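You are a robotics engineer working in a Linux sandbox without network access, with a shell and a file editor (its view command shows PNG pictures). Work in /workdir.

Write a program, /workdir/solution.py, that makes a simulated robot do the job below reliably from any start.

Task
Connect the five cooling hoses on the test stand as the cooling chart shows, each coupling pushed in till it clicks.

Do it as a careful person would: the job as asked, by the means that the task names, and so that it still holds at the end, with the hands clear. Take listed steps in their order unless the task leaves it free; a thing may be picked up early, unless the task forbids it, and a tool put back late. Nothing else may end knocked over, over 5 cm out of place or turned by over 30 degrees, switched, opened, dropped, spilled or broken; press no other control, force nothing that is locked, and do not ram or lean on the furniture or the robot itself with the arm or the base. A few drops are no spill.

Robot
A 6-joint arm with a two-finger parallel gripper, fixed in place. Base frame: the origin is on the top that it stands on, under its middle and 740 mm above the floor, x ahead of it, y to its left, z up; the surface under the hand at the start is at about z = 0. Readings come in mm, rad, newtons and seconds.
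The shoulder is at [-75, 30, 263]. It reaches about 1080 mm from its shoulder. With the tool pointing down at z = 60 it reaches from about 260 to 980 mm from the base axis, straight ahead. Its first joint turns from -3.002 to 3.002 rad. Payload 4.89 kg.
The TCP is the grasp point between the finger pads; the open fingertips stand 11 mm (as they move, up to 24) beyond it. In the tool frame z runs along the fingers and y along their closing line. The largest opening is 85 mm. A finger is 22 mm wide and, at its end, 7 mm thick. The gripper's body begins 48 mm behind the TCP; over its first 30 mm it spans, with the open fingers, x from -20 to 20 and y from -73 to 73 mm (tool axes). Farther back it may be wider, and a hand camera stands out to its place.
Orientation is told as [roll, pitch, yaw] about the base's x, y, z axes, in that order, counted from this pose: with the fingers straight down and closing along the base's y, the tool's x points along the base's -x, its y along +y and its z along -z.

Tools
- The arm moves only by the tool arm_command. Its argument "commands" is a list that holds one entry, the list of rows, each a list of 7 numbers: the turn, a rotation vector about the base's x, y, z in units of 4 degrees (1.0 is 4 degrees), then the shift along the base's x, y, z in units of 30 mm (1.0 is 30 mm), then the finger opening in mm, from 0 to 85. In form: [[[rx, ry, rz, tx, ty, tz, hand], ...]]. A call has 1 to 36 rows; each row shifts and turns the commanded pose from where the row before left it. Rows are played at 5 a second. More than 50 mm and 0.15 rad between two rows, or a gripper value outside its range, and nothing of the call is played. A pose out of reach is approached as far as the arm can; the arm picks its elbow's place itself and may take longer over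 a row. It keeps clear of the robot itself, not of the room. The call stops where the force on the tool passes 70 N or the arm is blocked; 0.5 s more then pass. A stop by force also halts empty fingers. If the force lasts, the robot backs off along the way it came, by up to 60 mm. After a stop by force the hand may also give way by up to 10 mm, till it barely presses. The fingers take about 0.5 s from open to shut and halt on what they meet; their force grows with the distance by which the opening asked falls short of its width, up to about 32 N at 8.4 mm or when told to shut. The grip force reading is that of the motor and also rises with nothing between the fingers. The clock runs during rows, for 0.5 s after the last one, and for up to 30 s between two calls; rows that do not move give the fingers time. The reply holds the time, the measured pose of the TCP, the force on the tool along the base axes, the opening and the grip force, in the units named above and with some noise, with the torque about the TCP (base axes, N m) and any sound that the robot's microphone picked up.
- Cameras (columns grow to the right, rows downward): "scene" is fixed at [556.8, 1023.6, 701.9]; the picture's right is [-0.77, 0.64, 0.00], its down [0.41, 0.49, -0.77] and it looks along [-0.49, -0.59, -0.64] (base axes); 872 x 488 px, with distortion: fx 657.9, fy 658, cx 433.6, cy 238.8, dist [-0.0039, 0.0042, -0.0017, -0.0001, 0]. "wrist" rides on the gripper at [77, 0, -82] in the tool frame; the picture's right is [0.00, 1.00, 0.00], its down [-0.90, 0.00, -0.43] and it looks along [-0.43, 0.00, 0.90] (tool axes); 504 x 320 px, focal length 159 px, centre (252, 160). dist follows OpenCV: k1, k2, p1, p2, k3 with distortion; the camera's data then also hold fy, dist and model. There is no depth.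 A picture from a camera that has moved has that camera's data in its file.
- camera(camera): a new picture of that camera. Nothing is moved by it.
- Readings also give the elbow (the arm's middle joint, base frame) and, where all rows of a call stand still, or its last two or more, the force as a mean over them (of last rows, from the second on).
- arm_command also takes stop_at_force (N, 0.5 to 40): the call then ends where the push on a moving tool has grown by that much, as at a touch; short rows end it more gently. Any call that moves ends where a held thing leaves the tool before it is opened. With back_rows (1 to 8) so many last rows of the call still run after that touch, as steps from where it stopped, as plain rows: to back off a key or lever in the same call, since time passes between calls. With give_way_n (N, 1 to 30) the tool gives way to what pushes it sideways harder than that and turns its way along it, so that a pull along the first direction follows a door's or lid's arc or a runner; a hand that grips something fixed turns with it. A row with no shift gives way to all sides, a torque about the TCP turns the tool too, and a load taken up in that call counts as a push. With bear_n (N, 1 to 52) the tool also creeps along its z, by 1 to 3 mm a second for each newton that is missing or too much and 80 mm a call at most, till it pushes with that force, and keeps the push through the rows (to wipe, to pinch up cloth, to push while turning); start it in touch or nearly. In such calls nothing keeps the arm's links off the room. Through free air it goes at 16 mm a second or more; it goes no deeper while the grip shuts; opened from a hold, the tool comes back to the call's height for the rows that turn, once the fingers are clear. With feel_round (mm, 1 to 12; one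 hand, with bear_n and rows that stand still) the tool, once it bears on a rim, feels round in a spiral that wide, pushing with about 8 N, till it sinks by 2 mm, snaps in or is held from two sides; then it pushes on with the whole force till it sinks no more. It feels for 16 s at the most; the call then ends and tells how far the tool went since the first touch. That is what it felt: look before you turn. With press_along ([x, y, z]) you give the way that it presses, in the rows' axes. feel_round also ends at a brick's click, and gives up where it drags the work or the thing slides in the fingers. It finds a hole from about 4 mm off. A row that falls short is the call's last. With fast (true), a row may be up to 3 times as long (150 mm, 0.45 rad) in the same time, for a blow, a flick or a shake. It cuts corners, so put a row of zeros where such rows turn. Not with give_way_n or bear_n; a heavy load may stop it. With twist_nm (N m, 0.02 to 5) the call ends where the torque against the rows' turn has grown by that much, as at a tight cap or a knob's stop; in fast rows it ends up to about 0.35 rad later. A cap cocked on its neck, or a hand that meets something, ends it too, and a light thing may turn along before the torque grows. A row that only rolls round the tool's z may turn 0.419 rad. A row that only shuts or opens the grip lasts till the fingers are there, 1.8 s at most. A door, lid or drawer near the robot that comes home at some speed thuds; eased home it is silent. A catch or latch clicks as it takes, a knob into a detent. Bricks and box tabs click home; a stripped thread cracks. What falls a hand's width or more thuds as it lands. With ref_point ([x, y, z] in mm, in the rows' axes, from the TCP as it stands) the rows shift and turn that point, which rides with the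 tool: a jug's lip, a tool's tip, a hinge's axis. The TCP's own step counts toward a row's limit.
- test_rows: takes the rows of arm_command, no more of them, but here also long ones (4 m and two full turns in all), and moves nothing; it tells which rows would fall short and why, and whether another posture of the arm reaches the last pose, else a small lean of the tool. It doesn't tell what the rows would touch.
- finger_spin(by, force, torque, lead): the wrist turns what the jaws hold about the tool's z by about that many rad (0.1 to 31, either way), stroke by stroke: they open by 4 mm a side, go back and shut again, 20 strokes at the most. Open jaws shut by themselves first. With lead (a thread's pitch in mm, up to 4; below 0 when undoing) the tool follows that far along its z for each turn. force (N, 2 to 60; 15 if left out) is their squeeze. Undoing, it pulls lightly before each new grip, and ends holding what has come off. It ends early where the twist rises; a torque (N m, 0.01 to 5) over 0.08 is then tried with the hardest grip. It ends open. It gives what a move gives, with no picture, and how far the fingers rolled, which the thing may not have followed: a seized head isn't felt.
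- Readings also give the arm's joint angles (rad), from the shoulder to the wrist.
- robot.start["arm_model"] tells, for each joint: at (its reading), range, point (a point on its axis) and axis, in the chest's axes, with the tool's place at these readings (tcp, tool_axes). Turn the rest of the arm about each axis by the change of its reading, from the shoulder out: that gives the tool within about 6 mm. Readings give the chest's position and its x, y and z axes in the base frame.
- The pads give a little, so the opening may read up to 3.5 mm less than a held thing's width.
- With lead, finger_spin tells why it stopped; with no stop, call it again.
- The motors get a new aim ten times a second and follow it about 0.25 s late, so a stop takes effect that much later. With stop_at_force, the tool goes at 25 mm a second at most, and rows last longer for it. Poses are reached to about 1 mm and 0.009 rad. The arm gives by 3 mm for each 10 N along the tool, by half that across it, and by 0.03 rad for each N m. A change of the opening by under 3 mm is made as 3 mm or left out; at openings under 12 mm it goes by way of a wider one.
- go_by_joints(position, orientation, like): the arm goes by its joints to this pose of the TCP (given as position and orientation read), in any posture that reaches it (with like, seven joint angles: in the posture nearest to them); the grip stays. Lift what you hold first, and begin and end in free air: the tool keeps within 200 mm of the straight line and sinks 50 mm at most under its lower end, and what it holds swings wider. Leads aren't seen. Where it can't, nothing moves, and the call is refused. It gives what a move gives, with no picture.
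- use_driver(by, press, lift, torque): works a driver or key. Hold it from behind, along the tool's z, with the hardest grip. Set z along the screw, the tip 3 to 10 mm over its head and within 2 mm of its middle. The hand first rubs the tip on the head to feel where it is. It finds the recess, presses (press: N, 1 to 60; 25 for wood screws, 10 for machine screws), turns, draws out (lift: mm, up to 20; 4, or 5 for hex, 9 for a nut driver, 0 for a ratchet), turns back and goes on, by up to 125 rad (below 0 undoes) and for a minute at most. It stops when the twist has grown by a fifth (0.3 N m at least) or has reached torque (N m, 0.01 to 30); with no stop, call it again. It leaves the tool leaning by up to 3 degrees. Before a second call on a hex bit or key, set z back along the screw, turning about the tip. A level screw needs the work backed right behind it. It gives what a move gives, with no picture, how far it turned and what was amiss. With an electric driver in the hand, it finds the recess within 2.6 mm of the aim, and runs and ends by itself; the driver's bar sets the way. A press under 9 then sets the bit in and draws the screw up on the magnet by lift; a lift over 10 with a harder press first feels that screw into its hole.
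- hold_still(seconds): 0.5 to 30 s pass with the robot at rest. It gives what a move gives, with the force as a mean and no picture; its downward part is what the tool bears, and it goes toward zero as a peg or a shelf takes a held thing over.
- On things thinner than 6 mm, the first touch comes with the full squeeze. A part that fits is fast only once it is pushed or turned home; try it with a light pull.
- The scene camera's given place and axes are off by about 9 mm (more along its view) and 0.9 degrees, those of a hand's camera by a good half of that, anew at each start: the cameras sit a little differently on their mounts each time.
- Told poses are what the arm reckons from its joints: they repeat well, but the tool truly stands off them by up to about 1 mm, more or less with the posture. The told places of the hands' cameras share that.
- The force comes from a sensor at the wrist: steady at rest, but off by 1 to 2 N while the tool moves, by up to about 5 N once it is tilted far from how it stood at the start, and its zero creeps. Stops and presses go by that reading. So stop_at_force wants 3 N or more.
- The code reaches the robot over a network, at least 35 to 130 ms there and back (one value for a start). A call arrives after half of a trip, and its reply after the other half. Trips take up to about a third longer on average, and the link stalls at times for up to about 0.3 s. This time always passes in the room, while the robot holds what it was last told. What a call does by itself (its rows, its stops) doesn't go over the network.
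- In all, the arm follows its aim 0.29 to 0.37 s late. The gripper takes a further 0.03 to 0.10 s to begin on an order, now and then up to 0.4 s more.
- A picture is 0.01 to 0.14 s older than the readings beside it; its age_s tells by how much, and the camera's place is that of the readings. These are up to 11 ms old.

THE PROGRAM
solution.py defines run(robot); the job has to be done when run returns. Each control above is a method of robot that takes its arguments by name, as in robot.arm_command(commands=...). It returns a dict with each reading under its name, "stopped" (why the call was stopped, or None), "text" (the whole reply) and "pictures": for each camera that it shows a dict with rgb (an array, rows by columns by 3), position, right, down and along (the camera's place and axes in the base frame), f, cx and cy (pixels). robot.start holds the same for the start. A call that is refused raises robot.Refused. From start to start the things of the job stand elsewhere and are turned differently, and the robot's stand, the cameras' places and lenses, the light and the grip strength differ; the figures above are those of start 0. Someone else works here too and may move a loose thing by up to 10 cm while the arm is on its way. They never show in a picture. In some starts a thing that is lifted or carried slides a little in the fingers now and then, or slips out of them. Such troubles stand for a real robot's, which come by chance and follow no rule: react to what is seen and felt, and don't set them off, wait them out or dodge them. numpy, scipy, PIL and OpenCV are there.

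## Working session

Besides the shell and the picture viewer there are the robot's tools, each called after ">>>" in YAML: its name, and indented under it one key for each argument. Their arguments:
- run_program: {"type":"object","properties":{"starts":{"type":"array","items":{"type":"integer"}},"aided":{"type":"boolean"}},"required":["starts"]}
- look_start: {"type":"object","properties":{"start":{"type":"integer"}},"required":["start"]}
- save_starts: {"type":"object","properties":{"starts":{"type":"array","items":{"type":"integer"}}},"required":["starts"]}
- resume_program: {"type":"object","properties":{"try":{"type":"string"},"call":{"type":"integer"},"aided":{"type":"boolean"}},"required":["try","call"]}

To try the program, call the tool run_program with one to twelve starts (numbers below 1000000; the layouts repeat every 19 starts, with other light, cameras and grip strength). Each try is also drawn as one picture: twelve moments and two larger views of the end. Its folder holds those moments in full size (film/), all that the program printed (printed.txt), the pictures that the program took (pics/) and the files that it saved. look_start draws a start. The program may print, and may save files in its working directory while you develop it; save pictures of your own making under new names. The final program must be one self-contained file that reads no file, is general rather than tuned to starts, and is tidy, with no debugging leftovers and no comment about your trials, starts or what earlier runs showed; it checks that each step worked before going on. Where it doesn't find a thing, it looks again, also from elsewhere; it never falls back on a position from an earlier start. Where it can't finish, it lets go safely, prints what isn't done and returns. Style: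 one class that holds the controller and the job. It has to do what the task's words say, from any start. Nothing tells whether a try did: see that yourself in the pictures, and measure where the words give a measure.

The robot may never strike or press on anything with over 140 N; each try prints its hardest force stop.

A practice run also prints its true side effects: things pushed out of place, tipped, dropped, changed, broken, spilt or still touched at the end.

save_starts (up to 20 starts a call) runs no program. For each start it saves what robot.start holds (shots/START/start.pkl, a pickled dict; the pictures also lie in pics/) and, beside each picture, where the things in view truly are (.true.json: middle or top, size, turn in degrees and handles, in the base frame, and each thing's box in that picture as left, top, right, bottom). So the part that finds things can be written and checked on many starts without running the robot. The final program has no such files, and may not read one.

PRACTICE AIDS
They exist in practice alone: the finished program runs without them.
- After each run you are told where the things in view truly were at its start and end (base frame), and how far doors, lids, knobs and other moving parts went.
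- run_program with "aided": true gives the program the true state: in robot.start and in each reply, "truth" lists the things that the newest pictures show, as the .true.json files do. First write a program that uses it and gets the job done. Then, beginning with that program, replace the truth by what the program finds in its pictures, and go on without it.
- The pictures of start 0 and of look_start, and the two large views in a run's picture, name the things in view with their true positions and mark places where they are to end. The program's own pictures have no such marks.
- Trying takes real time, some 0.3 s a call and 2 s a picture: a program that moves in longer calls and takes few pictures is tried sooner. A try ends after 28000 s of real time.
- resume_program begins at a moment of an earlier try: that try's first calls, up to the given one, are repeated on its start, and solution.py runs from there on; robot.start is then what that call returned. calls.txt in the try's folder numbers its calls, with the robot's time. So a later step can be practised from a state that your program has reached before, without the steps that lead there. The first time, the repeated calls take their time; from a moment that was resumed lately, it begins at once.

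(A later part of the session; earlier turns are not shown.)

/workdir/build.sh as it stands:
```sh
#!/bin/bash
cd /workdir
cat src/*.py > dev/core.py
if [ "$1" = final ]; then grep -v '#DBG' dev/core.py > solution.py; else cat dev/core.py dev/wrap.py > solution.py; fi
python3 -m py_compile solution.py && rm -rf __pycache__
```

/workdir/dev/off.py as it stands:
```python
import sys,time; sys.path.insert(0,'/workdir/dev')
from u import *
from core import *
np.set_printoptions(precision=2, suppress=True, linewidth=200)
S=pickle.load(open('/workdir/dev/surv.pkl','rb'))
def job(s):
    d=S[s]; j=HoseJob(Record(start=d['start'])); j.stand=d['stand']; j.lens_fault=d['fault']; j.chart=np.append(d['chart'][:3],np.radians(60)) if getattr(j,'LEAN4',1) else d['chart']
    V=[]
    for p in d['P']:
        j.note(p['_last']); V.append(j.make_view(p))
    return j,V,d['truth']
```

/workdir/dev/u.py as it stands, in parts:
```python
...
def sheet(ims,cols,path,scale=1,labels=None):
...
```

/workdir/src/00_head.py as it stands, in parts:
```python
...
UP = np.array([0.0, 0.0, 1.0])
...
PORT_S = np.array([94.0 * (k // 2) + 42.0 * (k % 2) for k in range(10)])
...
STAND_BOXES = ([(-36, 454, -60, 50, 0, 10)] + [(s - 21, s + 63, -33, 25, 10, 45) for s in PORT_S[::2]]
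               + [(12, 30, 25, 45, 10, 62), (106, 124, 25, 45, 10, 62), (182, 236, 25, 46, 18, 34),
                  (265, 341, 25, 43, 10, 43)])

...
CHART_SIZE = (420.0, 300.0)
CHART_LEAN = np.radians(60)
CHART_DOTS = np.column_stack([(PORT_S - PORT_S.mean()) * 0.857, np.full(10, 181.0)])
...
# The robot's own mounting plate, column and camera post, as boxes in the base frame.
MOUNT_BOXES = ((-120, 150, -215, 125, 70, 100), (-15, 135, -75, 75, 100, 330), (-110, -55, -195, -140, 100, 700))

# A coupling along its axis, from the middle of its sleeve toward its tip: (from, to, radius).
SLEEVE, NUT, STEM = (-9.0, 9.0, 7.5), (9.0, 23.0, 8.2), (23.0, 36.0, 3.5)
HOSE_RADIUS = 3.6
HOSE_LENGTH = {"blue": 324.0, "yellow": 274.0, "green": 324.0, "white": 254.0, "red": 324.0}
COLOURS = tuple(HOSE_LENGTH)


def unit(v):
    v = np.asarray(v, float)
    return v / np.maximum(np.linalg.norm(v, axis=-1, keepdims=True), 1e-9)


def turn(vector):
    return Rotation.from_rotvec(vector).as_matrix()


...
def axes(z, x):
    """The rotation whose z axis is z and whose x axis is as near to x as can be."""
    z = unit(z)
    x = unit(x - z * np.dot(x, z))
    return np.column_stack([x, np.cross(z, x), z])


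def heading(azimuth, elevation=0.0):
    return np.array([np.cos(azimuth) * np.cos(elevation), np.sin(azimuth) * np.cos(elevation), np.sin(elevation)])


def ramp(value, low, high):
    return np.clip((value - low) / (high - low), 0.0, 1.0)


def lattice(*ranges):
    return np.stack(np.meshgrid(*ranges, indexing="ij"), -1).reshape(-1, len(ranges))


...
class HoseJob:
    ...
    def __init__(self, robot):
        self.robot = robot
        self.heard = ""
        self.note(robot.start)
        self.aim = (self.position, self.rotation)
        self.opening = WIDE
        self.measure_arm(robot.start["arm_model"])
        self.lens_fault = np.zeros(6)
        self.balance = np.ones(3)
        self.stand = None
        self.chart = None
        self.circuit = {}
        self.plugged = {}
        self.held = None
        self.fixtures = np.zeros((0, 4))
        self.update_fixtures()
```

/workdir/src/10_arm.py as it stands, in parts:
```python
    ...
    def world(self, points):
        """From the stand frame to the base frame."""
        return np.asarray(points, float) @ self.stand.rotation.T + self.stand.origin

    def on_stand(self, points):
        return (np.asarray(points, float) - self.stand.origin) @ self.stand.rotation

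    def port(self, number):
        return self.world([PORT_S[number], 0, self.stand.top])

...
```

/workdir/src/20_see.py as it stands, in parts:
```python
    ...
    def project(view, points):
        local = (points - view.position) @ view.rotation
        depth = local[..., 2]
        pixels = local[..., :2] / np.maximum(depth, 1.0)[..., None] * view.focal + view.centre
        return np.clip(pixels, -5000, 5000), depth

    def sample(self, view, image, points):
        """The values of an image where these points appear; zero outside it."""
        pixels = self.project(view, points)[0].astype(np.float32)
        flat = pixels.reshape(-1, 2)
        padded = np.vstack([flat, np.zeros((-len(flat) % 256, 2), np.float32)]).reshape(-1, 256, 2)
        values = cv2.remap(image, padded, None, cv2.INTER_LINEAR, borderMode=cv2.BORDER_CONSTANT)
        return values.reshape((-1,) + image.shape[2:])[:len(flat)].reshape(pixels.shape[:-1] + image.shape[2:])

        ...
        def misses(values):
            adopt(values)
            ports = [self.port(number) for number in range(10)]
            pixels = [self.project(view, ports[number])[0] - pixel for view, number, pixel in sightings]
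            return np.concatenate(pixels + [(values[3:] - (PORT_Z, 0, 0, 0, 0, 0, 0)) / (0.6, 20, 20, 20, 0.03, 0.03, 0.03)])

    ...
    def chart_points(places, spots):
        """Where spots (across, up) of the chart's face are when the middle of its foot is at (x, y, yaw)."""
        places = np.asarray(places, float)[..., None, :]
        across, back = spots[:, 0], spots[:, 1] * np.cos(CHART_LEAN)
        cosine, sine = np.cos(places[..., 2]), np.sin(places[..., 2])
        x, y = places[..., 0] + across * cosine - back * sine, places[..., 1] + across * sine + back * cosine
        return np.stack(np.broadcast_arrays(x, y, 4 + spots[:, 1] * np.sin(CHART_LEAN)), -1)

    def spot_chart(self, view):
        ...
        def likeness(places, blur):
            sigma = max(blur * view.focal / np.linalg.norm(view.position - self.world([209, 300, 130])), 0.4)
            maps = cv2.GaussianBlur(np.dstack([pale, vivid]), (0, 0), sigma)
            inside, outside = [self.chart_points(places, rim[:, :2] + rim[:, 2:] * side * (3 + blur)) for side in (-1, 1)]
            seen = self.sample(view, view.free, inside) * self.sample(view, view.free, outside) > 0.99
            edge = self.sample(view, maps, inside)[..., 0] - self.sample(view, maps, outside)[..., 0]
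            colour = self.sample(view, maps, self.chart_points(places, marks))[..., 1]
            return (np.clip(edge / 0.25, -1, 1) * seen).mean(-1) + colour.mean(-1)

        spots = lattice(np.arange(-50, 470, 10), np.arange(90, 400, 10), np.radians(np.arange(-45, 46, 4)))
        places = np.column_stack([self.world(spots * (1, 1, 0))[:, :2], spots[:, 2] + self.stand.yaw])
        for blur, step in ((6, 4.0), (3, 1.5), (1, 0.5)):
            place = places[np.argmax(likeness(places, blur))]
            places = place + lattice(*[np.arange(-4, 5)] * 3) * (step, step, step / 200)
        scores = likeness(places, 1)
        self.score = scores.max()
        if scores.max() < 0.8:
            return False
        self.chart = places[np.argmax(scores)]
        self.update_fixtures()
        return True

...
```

View /workdir/v/a.png

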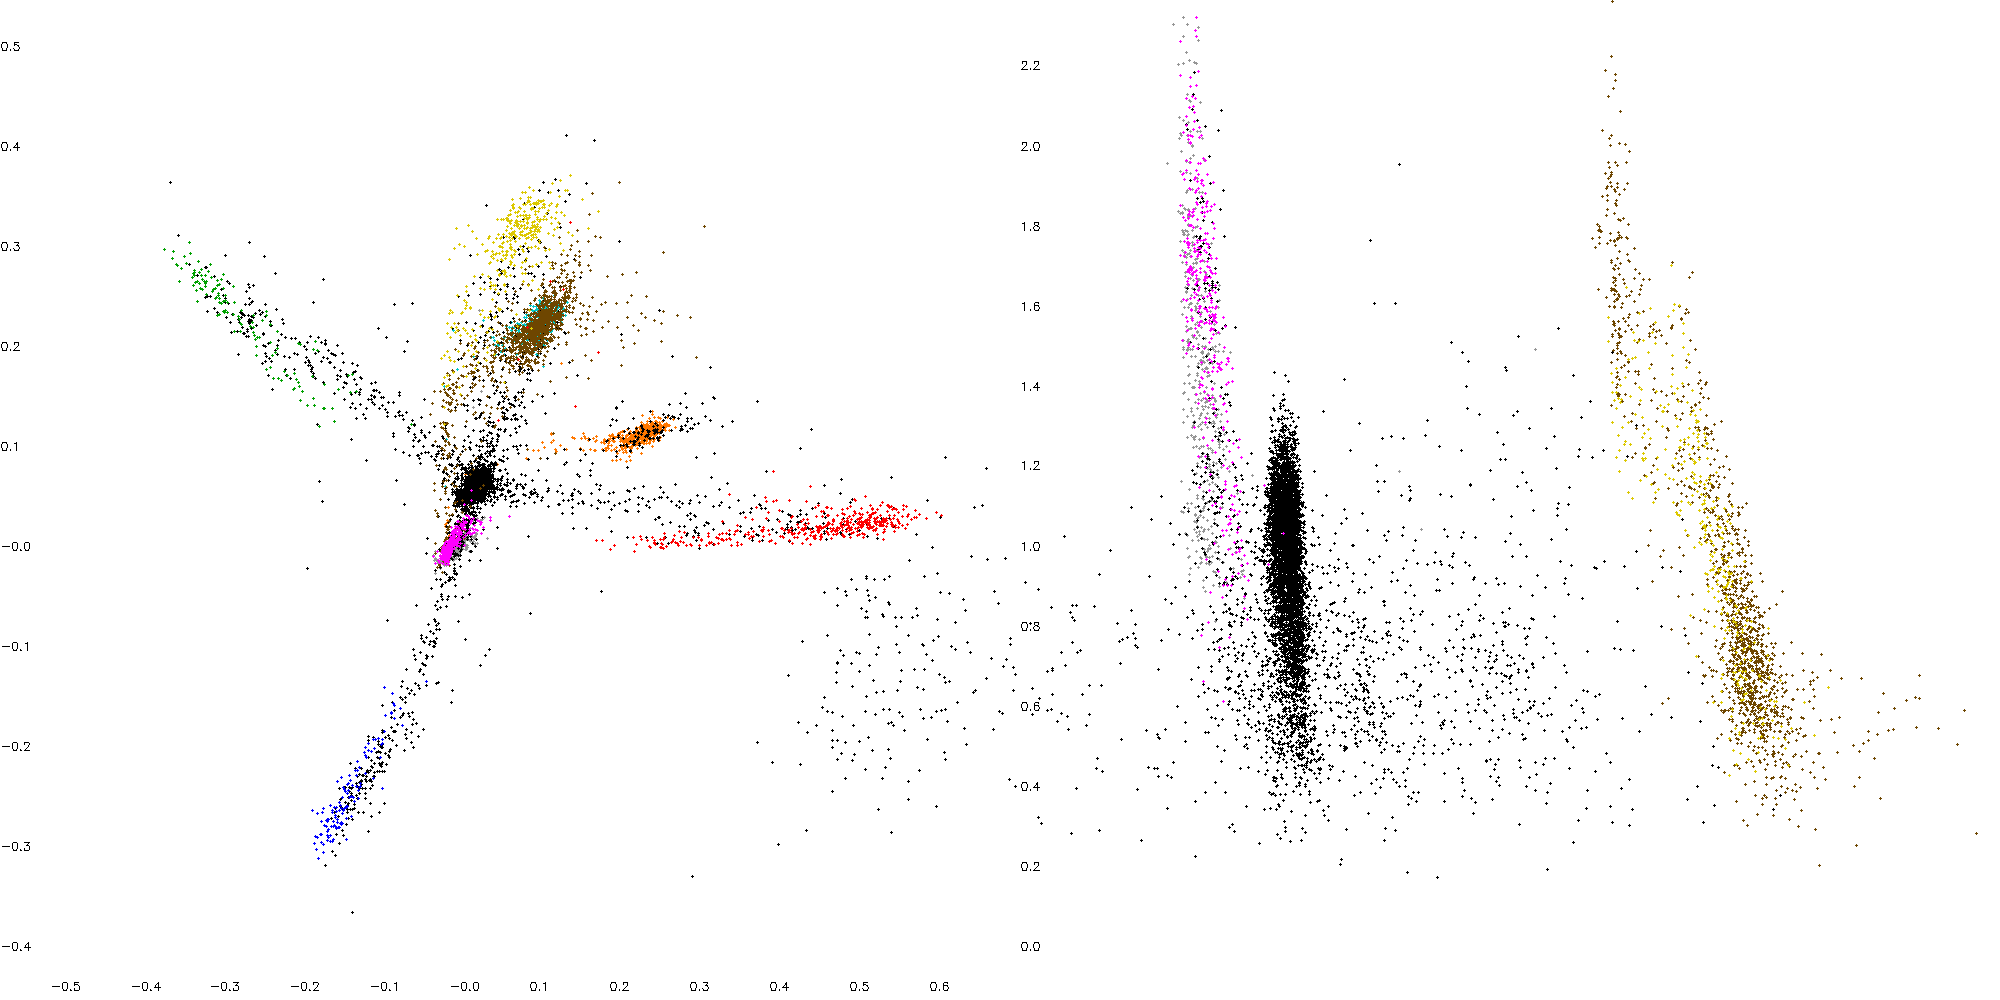

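```bash
cd /workdir && python3 - <<'EOF'
import re
p='src/00_head.py'; s=open(p).read()
s=s.replace('''MOUNT_BOXES = ((-120, 150, -215, 125, 70, 100), (-15, 135, -75, 75, 100, 330), (-110, -55, -195, -140, 100, 700))''',
'''MOUNT_BOXES = ((-120, 150, -215, 125, 70, 100), (-15, 135, -75, 75, 100, 330), (-110, -55, -195, -140, 100, 700),
               (-65, 65, -65, 65, 0, 70))''')
s=s.replace('''COLOURS = tuple(HOSE_LENGTH)
''','''COLOURS = tuple(HOSE_LENGTH)
BRASS = len(COLOURS)

# The part of the bench, in the stand frame, on which hoses are looked for, and the pitch of the grid that covers it.
BENCH = (-160, 620, -236, 340, 0, 240)
VOXEL = 4.0
''')
s=s.replace("CHART_LEAN = np.radians(60)","CHART_LEANS = np.radians([60, 68, 76])")
open(p,'w').write(s)

p='src/20_see.py'; s=open(p).read()
s=s.replace('''        """Where spots (across, up) of the chart's face are when the middle of its foot is at (x, y, yaw)."""
        places = np.asarray(places, float)[..., None, :]
        across, back = spots[:, 0], spots[:, 1] * np.cos(CHART_LEAN)''','''        """Where spots (across, up) of the chart's face are when it stands at (x, y, yaw, lean)."""
        places = np.asarray(places, float)[..., None, :]
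        across, back = spots[:, 0], spots[:, 1] * np.cos(places[..., 3])''')
s=s.replace("np.sin(CHART_LEAN)), -1)","np.sin(places[..., 3])), -1)")
old=s[s.index("        spots = lattice(np.arange(-50, 470, 10)"):s.index("        scores = likeness(places, 1)")]
s=s.replace(old,'''        spots = lattice(np.arange(-50, 470, 10), np.arange(90, 400, 10), np.radians(np.arange(-48, 49, 4)), CHART_LEANS)
        places = np.column_stack([self.world(spots[:, :3] * (1, 1, 0))[:, :2], spots[:, 2:] + (self.stand.yaw, 0)])
        for blur, step in ((6, 4.0), (3, 1.5), (1, 0.5)):
            scores = np.concatenate([likeness(part, blur) for part in np.array_split(places, 12)])
            places = places[np.argmax(scores)] + lattice(*[np.arange(-3, 4)] * 4) * step / (1, 1, 200, 200)
''')
open(p,'w').write(s)
EOF
cat > src/30_find.py <<'EOF'

    # ---------------------------------------------------------------- finding hoses and couplings

    def balance_white(self, views):
        """Takes the hand camera's colour cast from the white labels on the stand."""
        spots = self.world(lattice(np.add.outer(PORT_S, np.arange(-14, 15, 7)).ravel(), [-29.5, -19.5], [45]))
        rgb = np.vstack([self.sample(view, view.rgb * view.free[..., None], spots) for view in views])
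        rgb = rgb[(rgb.max(1) < 250) & (rgb.min(1) > 20)]
        if len(rgb) > 20:
            rgb = rgb[rgb.min(1) >= np.percentile(rgb.min(1), 60)]
            self.balance = np.median(rgb[:, 1:2] / rgb, axis=0).astype(np.float32)

    @staticmethod
    def box_depth(origin, rays, box):
        """The depth at which each ray enters a box; infinite where it misses."""
        rays = np.where(np.abs(rays) < 1e-6, 1e-6, rays)
        low, high = [(np.float32(box[k::2] - origin)) / rays for k in (0, 1)]
        enter, leave = np.minimum(low, high), np.maximum(low, high)
        enter = np.maximum(np.maximum(enter[..., 0], enter[..., 1]), enter[..., 2])
        leave = np.minimum(np.minimum(leave[..., 0], leave[..., 1]), leave[..., 2])
        return np.where((enter < leave) & (enter > 0), enter, np.inf)

    def backdrop(self, view):
        """How far each pixel sees, whether it would show the bare bench, and whether it would show a block."""
        columns, rows = np.meshgrid(*[np.arange(size) for size in view.free.shape[::-1]])
        pixels = (np.dstack([columns, rows]) - view.centre) / view.focal
        view.rays = np.float32(np.dstack([pixels, np.ones_like(rows)]) @ view.rotation.T)
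        origin, rays = self.on_stand(view.position), view.rays @ np.float32(self.stand.rotation)
        parts = [self.box_depth(origin, rays, box) for box in STAND_BOXES]
        fixed = parts + [self.box_depth(view.position, view.rays, box) for box in MOUNT_BOXES]
        if self.chart is not None:
            frame = turn(UP * self.chart[2]) @ turn([self.chart[3], 0, 0])
            fixed.append(self.box_depth((view.position - (*self.chart[:2], 4)) @ frame, view.rays @ np.float32(frame),
                                        (-CHART_SIZE[0] / 2 - 6, CHART_SIZE[0] / 2 + 6, -4, CHART_SIZE[1] + 9, -4, 0)))
        depth = np.min(fixed, axis=0)
        bench = np.isfinite(self.box_depth(origin, rays, BENCH[:4] + (-1, 0))) & np.isinf(depth)
        blocks = np.isfinite(np.min([parts[k] for k in WARM_PARTS], axis=0))
        charted = np.isfinite(fixed[-1]) & (self.chart is not None)
        grow = np.ones((5, 5), np.uint8)
        return (np.float32(np.minimum(depth, 5000)), cv2.erode(np.float32(bench), grow),
                cv2.dilate(np.float32(blocks), grow), cv2.dilate(np.float32(charted), grow))

    def classify(self, view):
        """Works out how much each pixel looks like each hose and like brass, and where the backdrop does too."""
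        if view.maps is not None:
            return
        view.depth, bench, blocks, charted = self.backdrop(view)
        rgb = cv2.GaussianBlur(view.rgb * np.float32(self.balance), (0, 0), 0.6)
        total = rgb.sum(2) + 15
        redness, warmth = (rgb[..., 0] - rgb[..., 1]) / total, (rgb[..., 1] - rgb[..., 2]) / total
        bare = (bench * view.free > 0) & (warmth > 0.02) & (warmth < 0.11)
        level, tint = (np.median(total[bare]), np.median(warmth[bare])) if bare.sum() > 500 else (380, 0.06)
        light = total / level
        warm = ramp(warmth - 0.6 * np.maximum(redness - 0.1, 0), 0.10, 0.17) * ramp(redness, -0.10, -0.05)
        maps = {"blue": ramp(-warmth - 0.5 * redness, 0.10, 0.22),
                "yellow": warm * ramp(warmth - redness, 0.135, 0.185),
                "green": ramp(-redness, 0.05, 0.17) * ramp(warmth, 0.03, 0.08),
                "white": (ramp(tint - warmth + 0.02 * np.clip(light - 1, 0, 1), 0.022, 0.045) * ramp(light, 0.7, 1.0)
                          * ramp(warmth, -0.05, -0.03) * ramp(-np.abs(redness), -0.08, -0.05)),
                "red": ramp(redness - 2 * np.abs(warmth), 0.04, 0.20)}
        brass = warm * ramp(redness - warmth - 0.04 * np.minimum(light - 1, 0), -0.225, -0.175)
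        view.maps = np.float32(np.dstack([maps[colour] for colour in COLOURS] + [brass]))
        view.glare = np.float32(ramp(light, 1.35, 1.6))
        vague = {"white": 1 - bench, "yellow": np.maximum(blocks, charted)}
        view.vague = np.dstack([vague.get(colour, charted) for colour in COLOURS] + [vague["yellow"]])

    def carve(self, views, points):
        """For each point and colour, how well all the pictures agree that there is something of that colour."""
        votes, weights, witnesses = np.zeros((3, len(points), BRASS + 1), np.float32)
        for view in views:
            self.classify(view)
            depth = (points - view.position) @ view.rotation[:, 2]
            free, limit = self.sample(view, np.dstack([view.free, view.depth]), points).T
            seen = np.flatnonzero((free > 0.99) & (depth < limit + 3) & (depth > 60))
            if len(seen):
                maps, vague = self.sample(view, view.maps, points[seen]), self.sample(view, view.vague, points[seen])
                covered = (maps * (1 - vague)).max(1, keepdims=True) * (1 - maps)
                weight = (1 - 0.7 * vague * maps) * (1 - 0.7 * covered)
                votes[seen] += weight * np.log(0.95 * maps + 0.05)
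                weights[seen] += weight
                witnesses[seen] += maps * (1 - 0.6 * vague * (np.arange(BRASS + 1) < 0) - vague)
        return np.exp(votes / np.maximum(weights, 1e-3)) * ramp(weights, 0.3, 0.6), witnesses

    def hull(self, views, box=BENCH):
        """Carves a grid over a box of the stand frame."""
        ranges = [np.arange(low, high, VOXEL) + VOXEL / 2 for low, high in zip(box[::2], box[1::2])]
        points = np.float32(self.world(lattice(*ranges)))
        shape = tuple(len(values) for values in ranges)
        agree, witnesses = np.zeros((2, len(points), BRASS + 1), np.float32)
        hinted = np.zeros(len(points), np.float32)
        for view in views:
            self.classify(view)
            hinted += self.sample(view, view.maps.max(2) * view.free, points)
        chosen = np.flatnonzero(hinted > 1.0)
        agree[chosen], witnesses[chosen] = self.carve(views, points[chosen])
        return Record(points=points.reshape(shape + (3,)), agree=agree.reshape(shape + (-1,)),
                      sure=(agree * ramp(witnesses, 0.9, 1.5)).reshape(shape + (-1,)))
EOF
sed -i 's/^                  (265, 341, 25, 43, 10, 43)\])/&\nWARM_PARTS = (1, 2, 3, 6, 7, 8)/' src/00_head.py
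./build.sh; cd dev; cat > c4.py <<'EOF'
from off import *
cc=np.array([(0,80,255),(255,230,0),(0,200,0),(255,255,255),(255,0,0),(150,80,0)])
ims=[]
for s,ks in ((2,(3,10,11)),(15,(4,11,12)),(11,(3,11,13)),(8,(1,10,11))):
    j,V,T=job(s); j.balance_white(V[2:9])
    for k in ks:
        v=V[k]; t=time.time(); j.classify(v); 
        m=np.clip((v.maps*(1-.6*v.vague))@cc,0,255)*v.free[...,None]+(1-v.free[...,None])*40
        ims+= [v.rgb,m.astype(np.uint8)]
    print(time.time()-t)
sheet(ims,4,'../v/a.png',1)
EOF
python3 c4.py
```

```text
0.22275233268737793
0.17508482933044434
0.2115342617034912
0.20590496063232422
```

View /workdir/v/a.png

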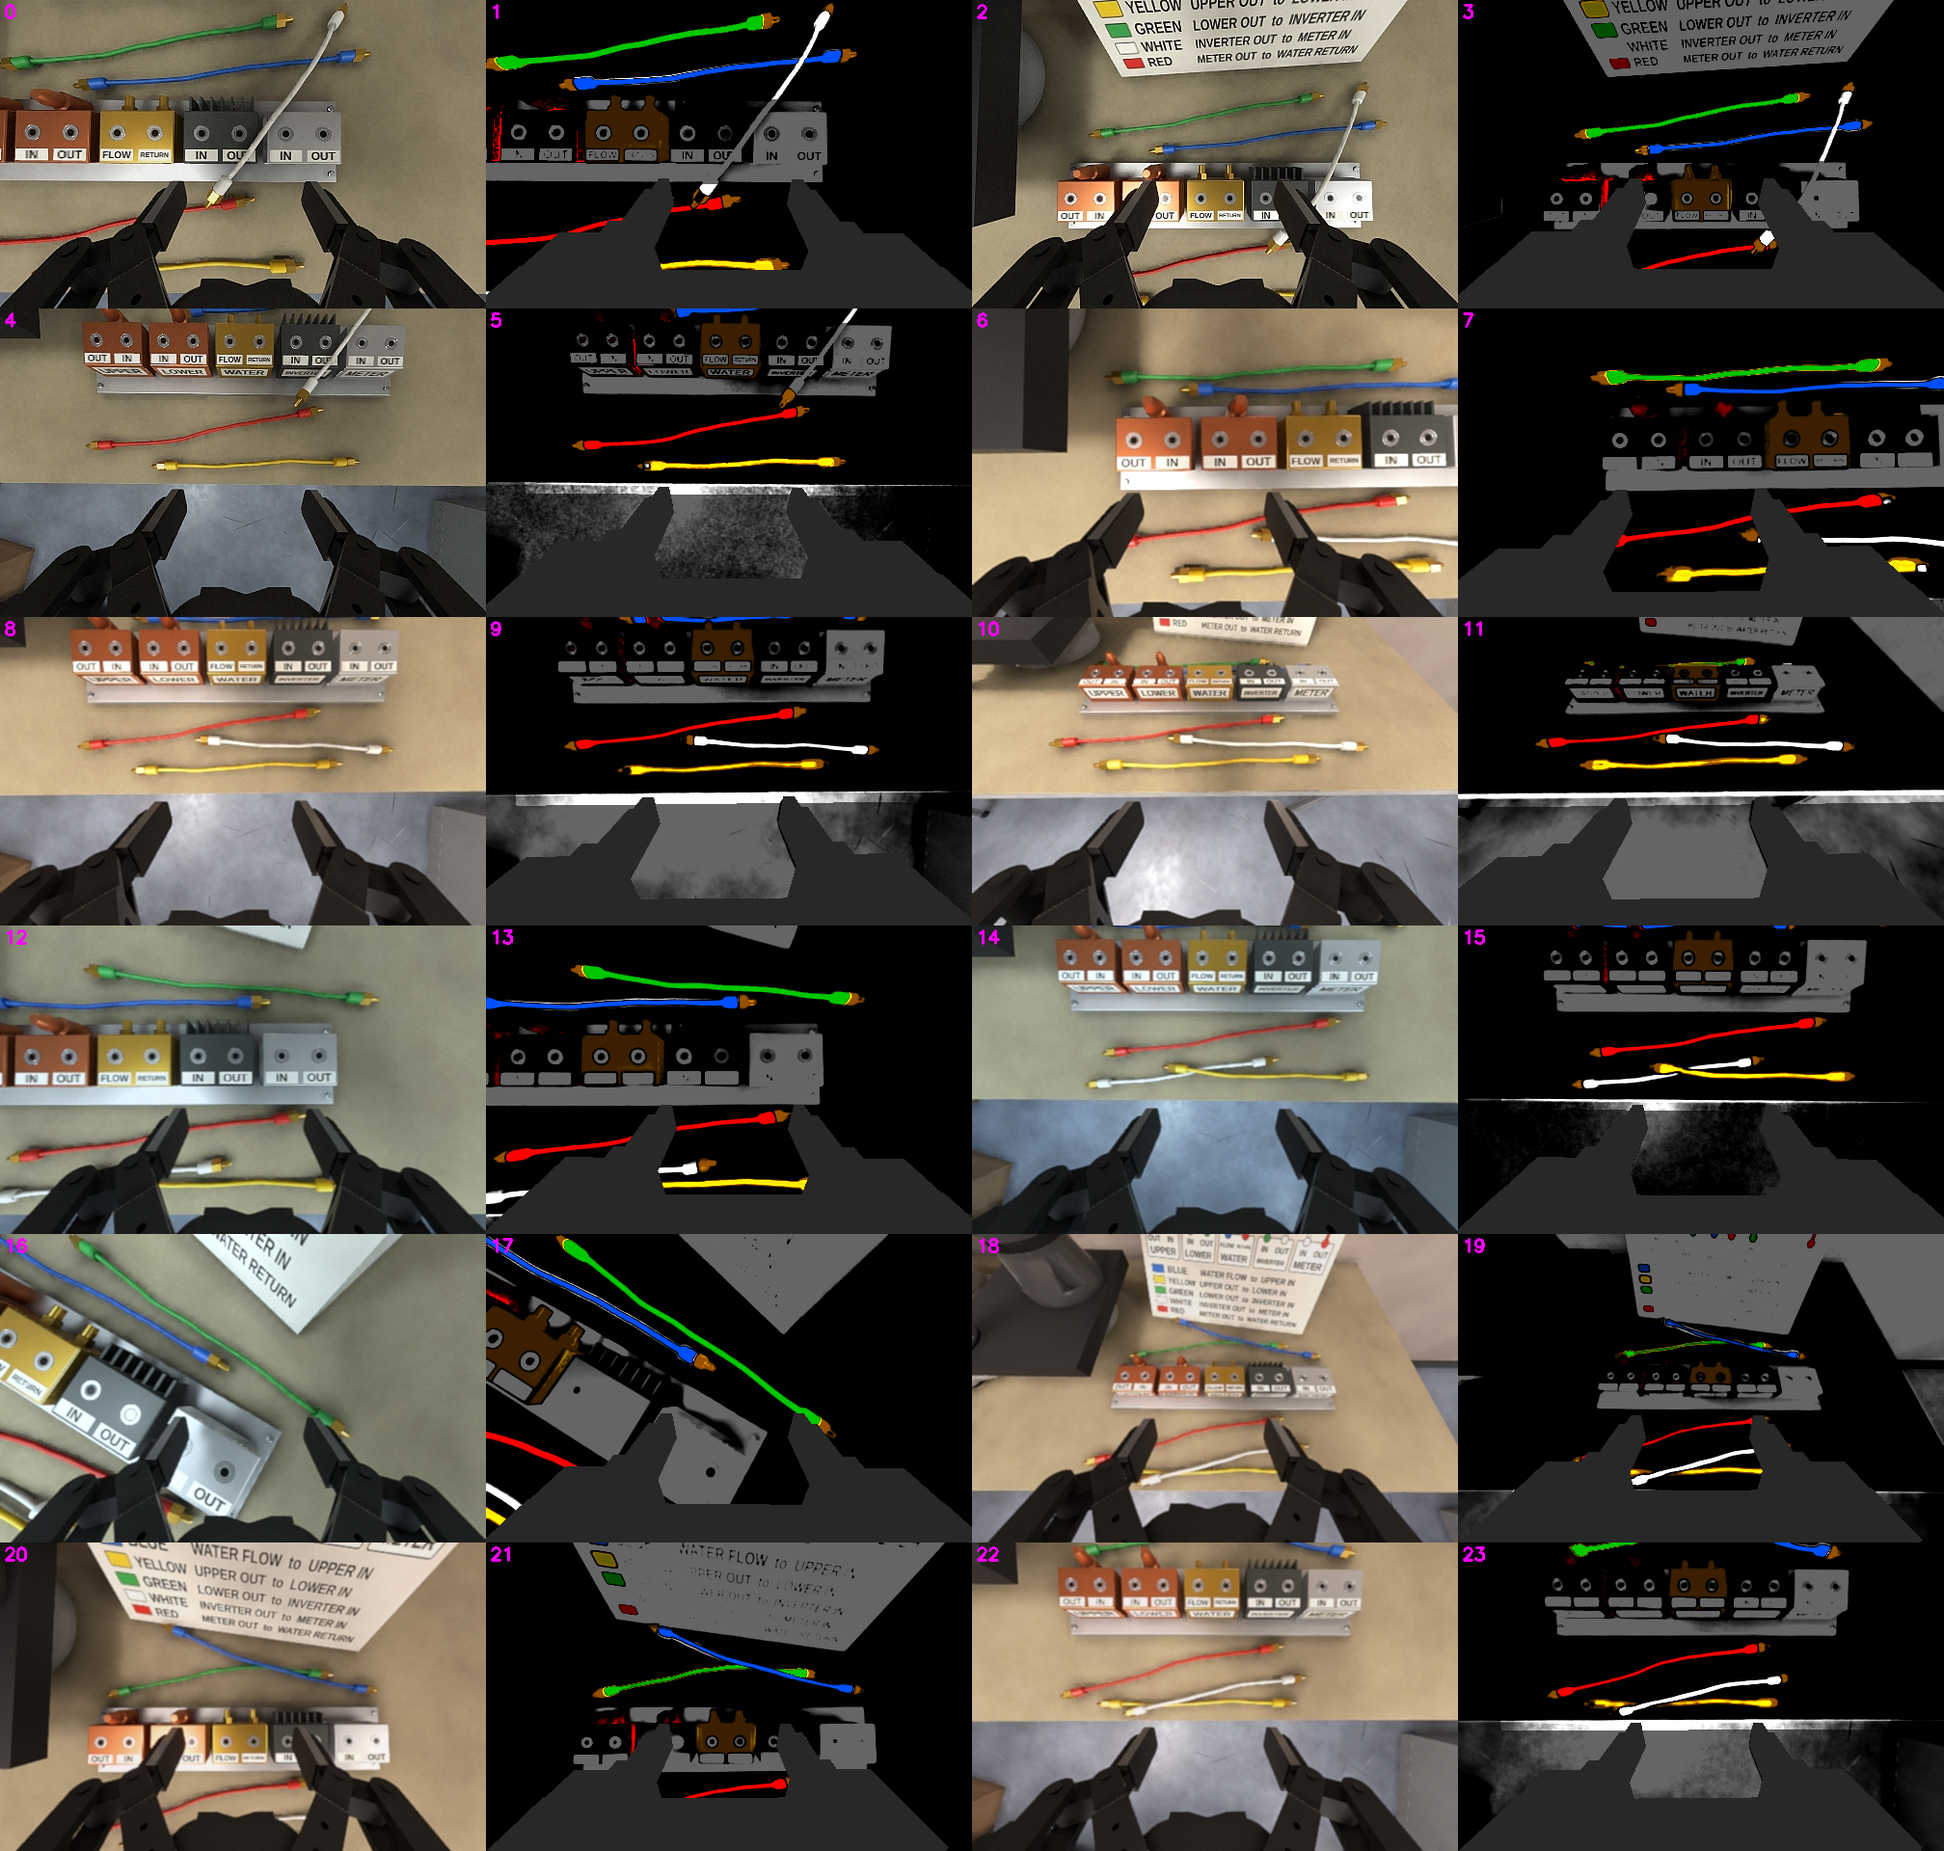

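```bash
cd /workdir && python3 - <<'EOF'
p='src/30_find.py'; s=open(p).read()
s=s.replace('''        bench = np.isfinite(self.box_depth(origin, rays, BENCH[:4] + (-1, 0))) & np.isinf(depth)
''','''        bench = np.isfinite(self.box_depth(origin, rays, (*BENCH[:2], self.edge, BENCH[3], -1, 0))) & np.isinf(depth)
''')
s=s.replace('''    @staticmethod
    def box_depth''','''    def find_edge(self, views):
        """Finds the bench's front edge, where its warm tone gives way to the floor."""
        across = np.arange(-70.0, -330.0, -2.0)
        spots = self.world(lattice(across, np.arange(0, 420, 10), [0])[:, [1, 0, 2]]).reshape(len(across), -1, 3)
        floor, seen = np.zeros((2, len(across)))
        for view in views:
            rgb, free = self.sample(view, view.rgb * self.balance, spots), self.sample(view, view.free, spots) > 0.99
            floor += (free & (rgb[..., 2] > 0.97 * rgb[..., 1])).sum(1)
            seen += free.sum(1)
        beyond = np.cumsum(((2 * floor - seen) / np.maximum(seen, 10))[::-1])[::-1]
        self.edge = across[np.argmax(beyond)] if beyond.max() > 3 else BENCH[2]

    @staticmethod
    def box_depth''')
s=s.replace('''warm * ramp(warmth - redness, 0.135, 0.185)''','''warm * ramp(warmth - redness + 0.1 * np.clip(light - 0.9, 0, 0.5), 0.135, 0.185)''')
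s=s.replace('''        brass = warm *''','''        maps["white"] *= 1 - cv2.dilate(maps["blue"], np.ones((5, 5)))
        brass = warm *''')
s=s.replace('''        vague = {"white": 1 - bench, "yellow": np.maximum(blocks, charted)}''','''        vague = {"white": 1 - bench, "yellow": np.maximum(blocks, charted), "red": np.maximum(blocks / 2, charted)}''')
s=s.replace("maps * (1 - 0.6 * vague * (np.arange(BRASS + 1) < 0) - vague)","maps * (1 - vague)")
s+='''
    def patch(self, view, colour, centre, axis):
        """The pixels round a coupling: their rays, what they show and how far they may be trusted."""
        self.classify(view)
        channel = COLOURS.index(colour)
        middle, depth = self.project(view, centre + 9 * axis)
        if depth < 60:
            return None
        size = np.linalg.norm(centre + 9 * axis - view.position) / depth * 40 * view.focal / depth
        left, top = np.maximum(middle - size, 0).astype(int)
        window = (slice(top, max(int(middle[1] + size), 0)), slice(left, max(int(middle[0] + size), 0)))
        rays = unit(view.rays[window].reshape(-1, 3))
        maps, vague = view.maps[window].reshape(-1, BRASS + 1), view.vague[window].reshape(-1, BRASS + 1)
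        blur = 1.2 * depth / view.focal
        near = np.max(self.cover(view.position, rays, centre, axis, blur, grow=5.0), axis=0) > 0.5
        near &= (view.free[window].ravel() > 0.99) & (view.depth[window].ravel() > depth - 8)
        if near.sum() < 30:
            return None
        maps, vague, glare = maps[near], vague[near], view.glare[window].ravel()[near]
        own, brass = maps[:, channel], maps[:, BRASS]
        others = [k for k, name in enumerate(COLOURS) if name != colour]
        foreign = (maps * (1 - vague))[:, others].max(1) * (1 - brass) * (1 - glare * (colour != "white"))
        body = np.maximum(own, np.maximum(brass, maps[:, COLOURS.index("yellow")] * glare))
        doubt = np.maximum(own * vague[:, channel], brass * vague[:, BRASS])
        return Record(origin=view.position, rays=rays[near], blur=blur, own=own, body=body, glare=glare, doubt=doubt,
                      trust=1 - 0.8 * foreign * (1 - body))

    @staticmethod
    def cover(origin, rays, centre, axis, blur, grow=0.0):
        """How much of each ray's pixel the hose's stub, the sleeve, the nut and the stem each fill."""
        offset = origin - centre
        cosine = rays @ axis
        sine = np.sqrt(np.maximum(1 - cosine ** 2, 1e-3))
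        miss = np.abs(rays @ np.cross(axis, offset)) / sine
        along = offset @ axis + cosine * (cosine * (offset @ axis) - rays @ offset) / sine ** 2
        shares = []
        for start, end, radius in (STUB, SLEEVE, NUT, STEM):
            slack = np.sqrt(np.maximum((radius + grow) ** 2 - miss ** 2, 0)) * np.abs(cosine)
            inside = np.minimum(along - start, end + grow - along) * sine + slack
            shares.append(ramp(radius + grow - miss, -blur, blur) * ramp(inside, -blur, blur))
        return shares

    def compare(self, patch, centre, axis):
        """The picture that a coupling would give, against the patch: (drawn, seen, weight) for colour and outline."""
        stub, sleeve, nut, stem = self.cover(patch.origin, patch.rays, centre, axis, patch.blur)
        plastic, metal = np.maximum(stub, sleeve), np.maximum(nut, stem)
        if (centre + 9 * axis - patch.origin) @ axis < 0:
            plastic = plastic * (1 - nut) if (centre + 23 * axis - patch.origin) @ axis > 0 else plastic * (1 - metal)
        body = np.maximum(np.maximum(stub, sleeve), metal)
        body = np.maximum(body, np.minimum(sleeve + nut, 1) * (np.minimum(sleeve, nut) > 0))
        weight = patch.trust * (1 - 0.85 * patch.doubt * (1 - body))
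        return (np.concatenate([plastic, body]), np.concatenate([patch.own, patch.body]),
                np.concatenate([weight * (1 - 0.7 * patch.glare * patch.own * (1 - plastic)),
                                weight * (1 - 0.7 * patch.glare * metal * (1 - patch.body))]))

    def fit_coupling(self, views, colour, centre, axis, rounds=2):
        """Fits the coupling's shape to the pictures; its score is the overlap of what is drawn and what is seen."""
        def placed(values):
            return centre + values[:3], unit(axis + frame[:, :2] @ values[3:] / 20)

        def misses(values):
            parts = [self.compare(patch, *placed(values)) for patch in patches]
            return np.concatenate([(drawn - seen) * weight for drawn, seen, weight in parts] + [values / 8])

        for _ in range(rounds):
            patches = [self.patch(view, colour, centre, axis) for view in views]
            patches = sorted(filter(None, patches), key=lambda patch: patch.blur)[:4]
            if len(patches) < 2:
                return Record(colour=colour, centre=centre, axis=axis, score=0.0)
            frame = axes(axis, np.cross(axis, (0.3, 0.2, 1)))
            centre, axis = placed(optimize.least_squares(misses, np.ones(5) * 1e-3, max_nfev=10, diff_step=None).x)
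        drawn, seen, weight = np.hstack([self.compare(patch, centre, axis) for patch in patches])
        score = (weight * np.minimum(drawn, seen)).sum() / max((weight * np.maximum(drawn, seen)).sum(), 250)
        return Record(colour=colour, centre=centre, axis=axis, score=score)

    def guesses(self, hull, colour):
        """Likely (centre, axis) of couplings in a hull: a thick piece of the colour with brass ahead of it."""
        channel = COLOURS.index(colour)
        own, brass = [ndimage.gaussian_filter((hull.agree[..., k] + hull.sure[..., k]) / 2, 0.9, mode="constant")
                      for k in (channel, BRASS)]
        rank = own * ndimage.maximum_filter(brass, 9) * (ndimage.maximum_filter(
            np.maximum(hull.sure[..., channel], hull.sure[..., BRASS]), 9) > 0.6)
        cells = np.argwhere(rank > 0.04)
        cells = cells[np.argsort(-rank[tuple(cells.T)])[:3000]]
        count = np.arange(300) + 0.5
        ways = heading(count * 2.39996, np.arcsin(count / 150 - 1)).T

        def along(volume, distance):
            spots = cells[:, None] + ways * distance / VOXEL
            return ndimage.map_coordinates(volume, spots.reshape(-1, 3).T, order=1).reshape(spots.shape[:2])

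        if not len(cells):
            return []
        fits = (own[tuple(cells.T)][:, None] * along(brass, 16) * (along(brass, 27) + 0.1) * (along(own, -16) + 0.05)
                * (1.05 - along(own, 17)))
        centres, merits, found = hull.points[tuple(cells.T)], fits.max(1), []
        while merits.max() > 0.002 and len(found) < 6:
            best = np.argmax(merits)
            found.append((np.float64(centres[best]), self.stand.rotation @ ways[np.argmax(fits[best])]))
            merits[np.linalg.norm(centres - centres[best], axis=1) < 14] = 0
        return found

    def couplings(self, views, hull, colour):
        """The loose couplings of a hose that the pictures show, the surest first."""
        seated = [self.port(number) + UP * SEATED for number in self.plugged]
        found = []
        for centre, axis in self.guesses(hull, colour):
            if all(np.linalg.norm(centre - other) > 14 for other in seated):
                found.append(self.fit_coupling(views, colour, centre, axis))
        kept = []
        for coupling in sorted(found, key=lambda coupling: -coupling.score):
            if coupling.score > 0.3 and all(np.linalg.norm(coupling.centre - other.centre) > 30 for other in kept):
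                kept.append(coupling)
        return kept
'''
open(p,'w').write(s)
p='src/00_head.py'; s=open(p).read()
s=s.replace("SLEEVE, NUT, STEM = (-9.0, 9.0, 7.5), (9.0, 23.0, 8.2), (23.0, 36.0, 3.5)","STUB, SLEEVE, NUT, STEM = (-22.0, -9.0, 3.6), (-9.0, 9.0, 7.5), (9.0, 23.0, 8.2), (23.0, 35.5, 3.5)\nSEATED = 23.0")
s=s.replace("        self.chart = None\n","        self.chart = None\n        self.edge = BENCH[2]\n")
s=s.replace("self.balance = np.ones(3)","self.balance = np.ones(3, np.float32)")
open(p,'w').write(s)
EOF
./build.sh; cd dev; cat > c5.py <<'EOF'
from off import *
import sys
for s in (map(int,sys.argv[1:]) if sys.argv[1:] else S):
    j,V,T=job(s); j.balance_white(V[2:9]); j.find_edge(V[1:]); W=[V[k] for k in (3,4,10,11,12)]
    t=time.time(); h=j.hull(W); t1=time.time()-t
    print('start',s,'edge',j.edge,round(t1,1))
    for col in COLOURS:
        cs=j.couplings(W,h,col); out=[]
        for c in cs:
            m=c.centre+13.5*c.axis; e=min((m-np.array(t['centre'])-[0,0,.3] for t in T if col in t['name']),key=np.linalg.norm)
            out.append(f'{c.score:.2f} {e.round(1)} az{c.axis[2]:.2f}' if np.linalg.norm(e)<10 else f'{c.score:.2f} FALSE {j.on_stand(m).round()}')
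        print('  ',col,' | '.join(out))
    print('  ',round(time.time()-t,1))
EOF
python3 c5.py 2 7 8 15
```

```text
start 2 edge -216.0 3.0
   blue 0.79 [-1.5 -1.2  0.5] az-0.07 | 0.71 [ 4.4  0.9 -1.3] az-0.18
   yellow 0.79 [ 1.5 -1.   0.1] az-0.11 | 0.62 [-6.8 -0.7 -0.6] az-0.20 | 0.44 FALSE [ 148. -181.    7.]
   green 0.82 [-1.4 -1.   0.2] az-0.06 | 0.78 [ 2.1 -0.6  0.9] az-0.09
   white 0.78 [-0.8 -0.8  0.2] az-0.22 | 0.71 [ 3.4  4.6 -3.3] az-0.21 | 0.55 FALSE [333. -73.  12.]
   red 0.74 [-5.1  0.5 -1.5] az-0.20 | 0.65 [0.2 1.  0.9] az-0.03
   14.1
start 7 edge -214.0 2.7
   blue 0.76 [3.7 0.3 2. ] az0.01 | 0.74 [ 0.2 -1.   1.9] az-0.03
   yellow 0.81 [ 2.9 -0.1  0.6] az-0.02 | 0.44 FALSE [301. -98.   5.] | 0.43 FALSE [291. -94.   9.]
   green 0.78 [-0.2 -1.2  2.9] az0.13 | 0.75 [ 3.3  1.4 -1.1] az-0.21 | 0.44 FALSE [394.  83.   6.] | 0.42 FALSE [404.  81.   8.]
   white 0.73 [-1.7 -0.4 -0.5] az-0.15 | 0.64 FALSE [377. -64.  11.] | 0.63 [ 2.4 -0.6  0.6] az-0.08
   red 0.78 [ 2.  -0.1  0.1] az-0.10 | 0.75 [-0.6  0.3 -0.5] az-0.05 | 0.46 FALSE [253. -75.  12.] | 0.40 FALSE [218. -74.  16.]
   16.6
start 8 edge -216.0 2.5
   blue 0.74 [-2.6 -1.1  0.3] az0.10 | 0.71 [ 1.6 -1.3 -0.3] az-0.11 | 0.49 FALSE [355. 108.   5.] | 0.40 FALSE [365. 104.   7.]
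   yellow 0.60 FALSE [  55. -184.    9.] | 0.59 [ 5.  -1.  -0.7] az-0.20 | 0.47 FALSE [ 208. -180.    4.] | 0.45 FALSE [ 273. -181.    7.]
   green 0.82 [-1.5 -3.7  2.4] az0.05 | 0.82 [-0.7 -0.9 -0.4] az-0.11
   white 0.71 [ 0.9 -1.2 -0.5] az-0.16 | 0.50 FALSE [  61. -187.    7.] | 0.49 FALSE [ 171. -179.    7.] | 0.49 FALSE [ 177. -176.    7.]
   red 0.72 [ 2.5 -0.1 -0.9] az-0.18 | 0.68 [-2.3 -0.8 -0.2] az-0.11
   14.7
start 15 edge -214.0 3.2
   blue 0.73 [-4.1  0.8  1.3] az-0.03 | 0.67 [ 2.7  0.3 -0.4] az-0.20
   yellow 0.78 [-0.9  0.  -0.5] az-0.10 | 0.53 FALSE [  83. -170.    6.] | 0.49 FALSE [ 188. -169.    4.]
   green 0.82 [ 0.1 -0.1  1.2] az0.00 | 0.79 [-3.  -0.4 -0.6] az-0.20 | 0.42 FALSE [62. 81.  6.] | 0.37 FALSE [49. 81.  8.]
   white 0.72 [ 4.7  0.1 -0.2] az-0.11 | 0.68 [-1.5 -0.5 -0.2] az-0.01 | 0.57 FALSE [339. -67.  10.]
   red 0.74 [-6.7  1.1 -3.2] az-0.07 | 0.71 [ 2.5  0.3 -1.2] az-0.19
   17.9
```

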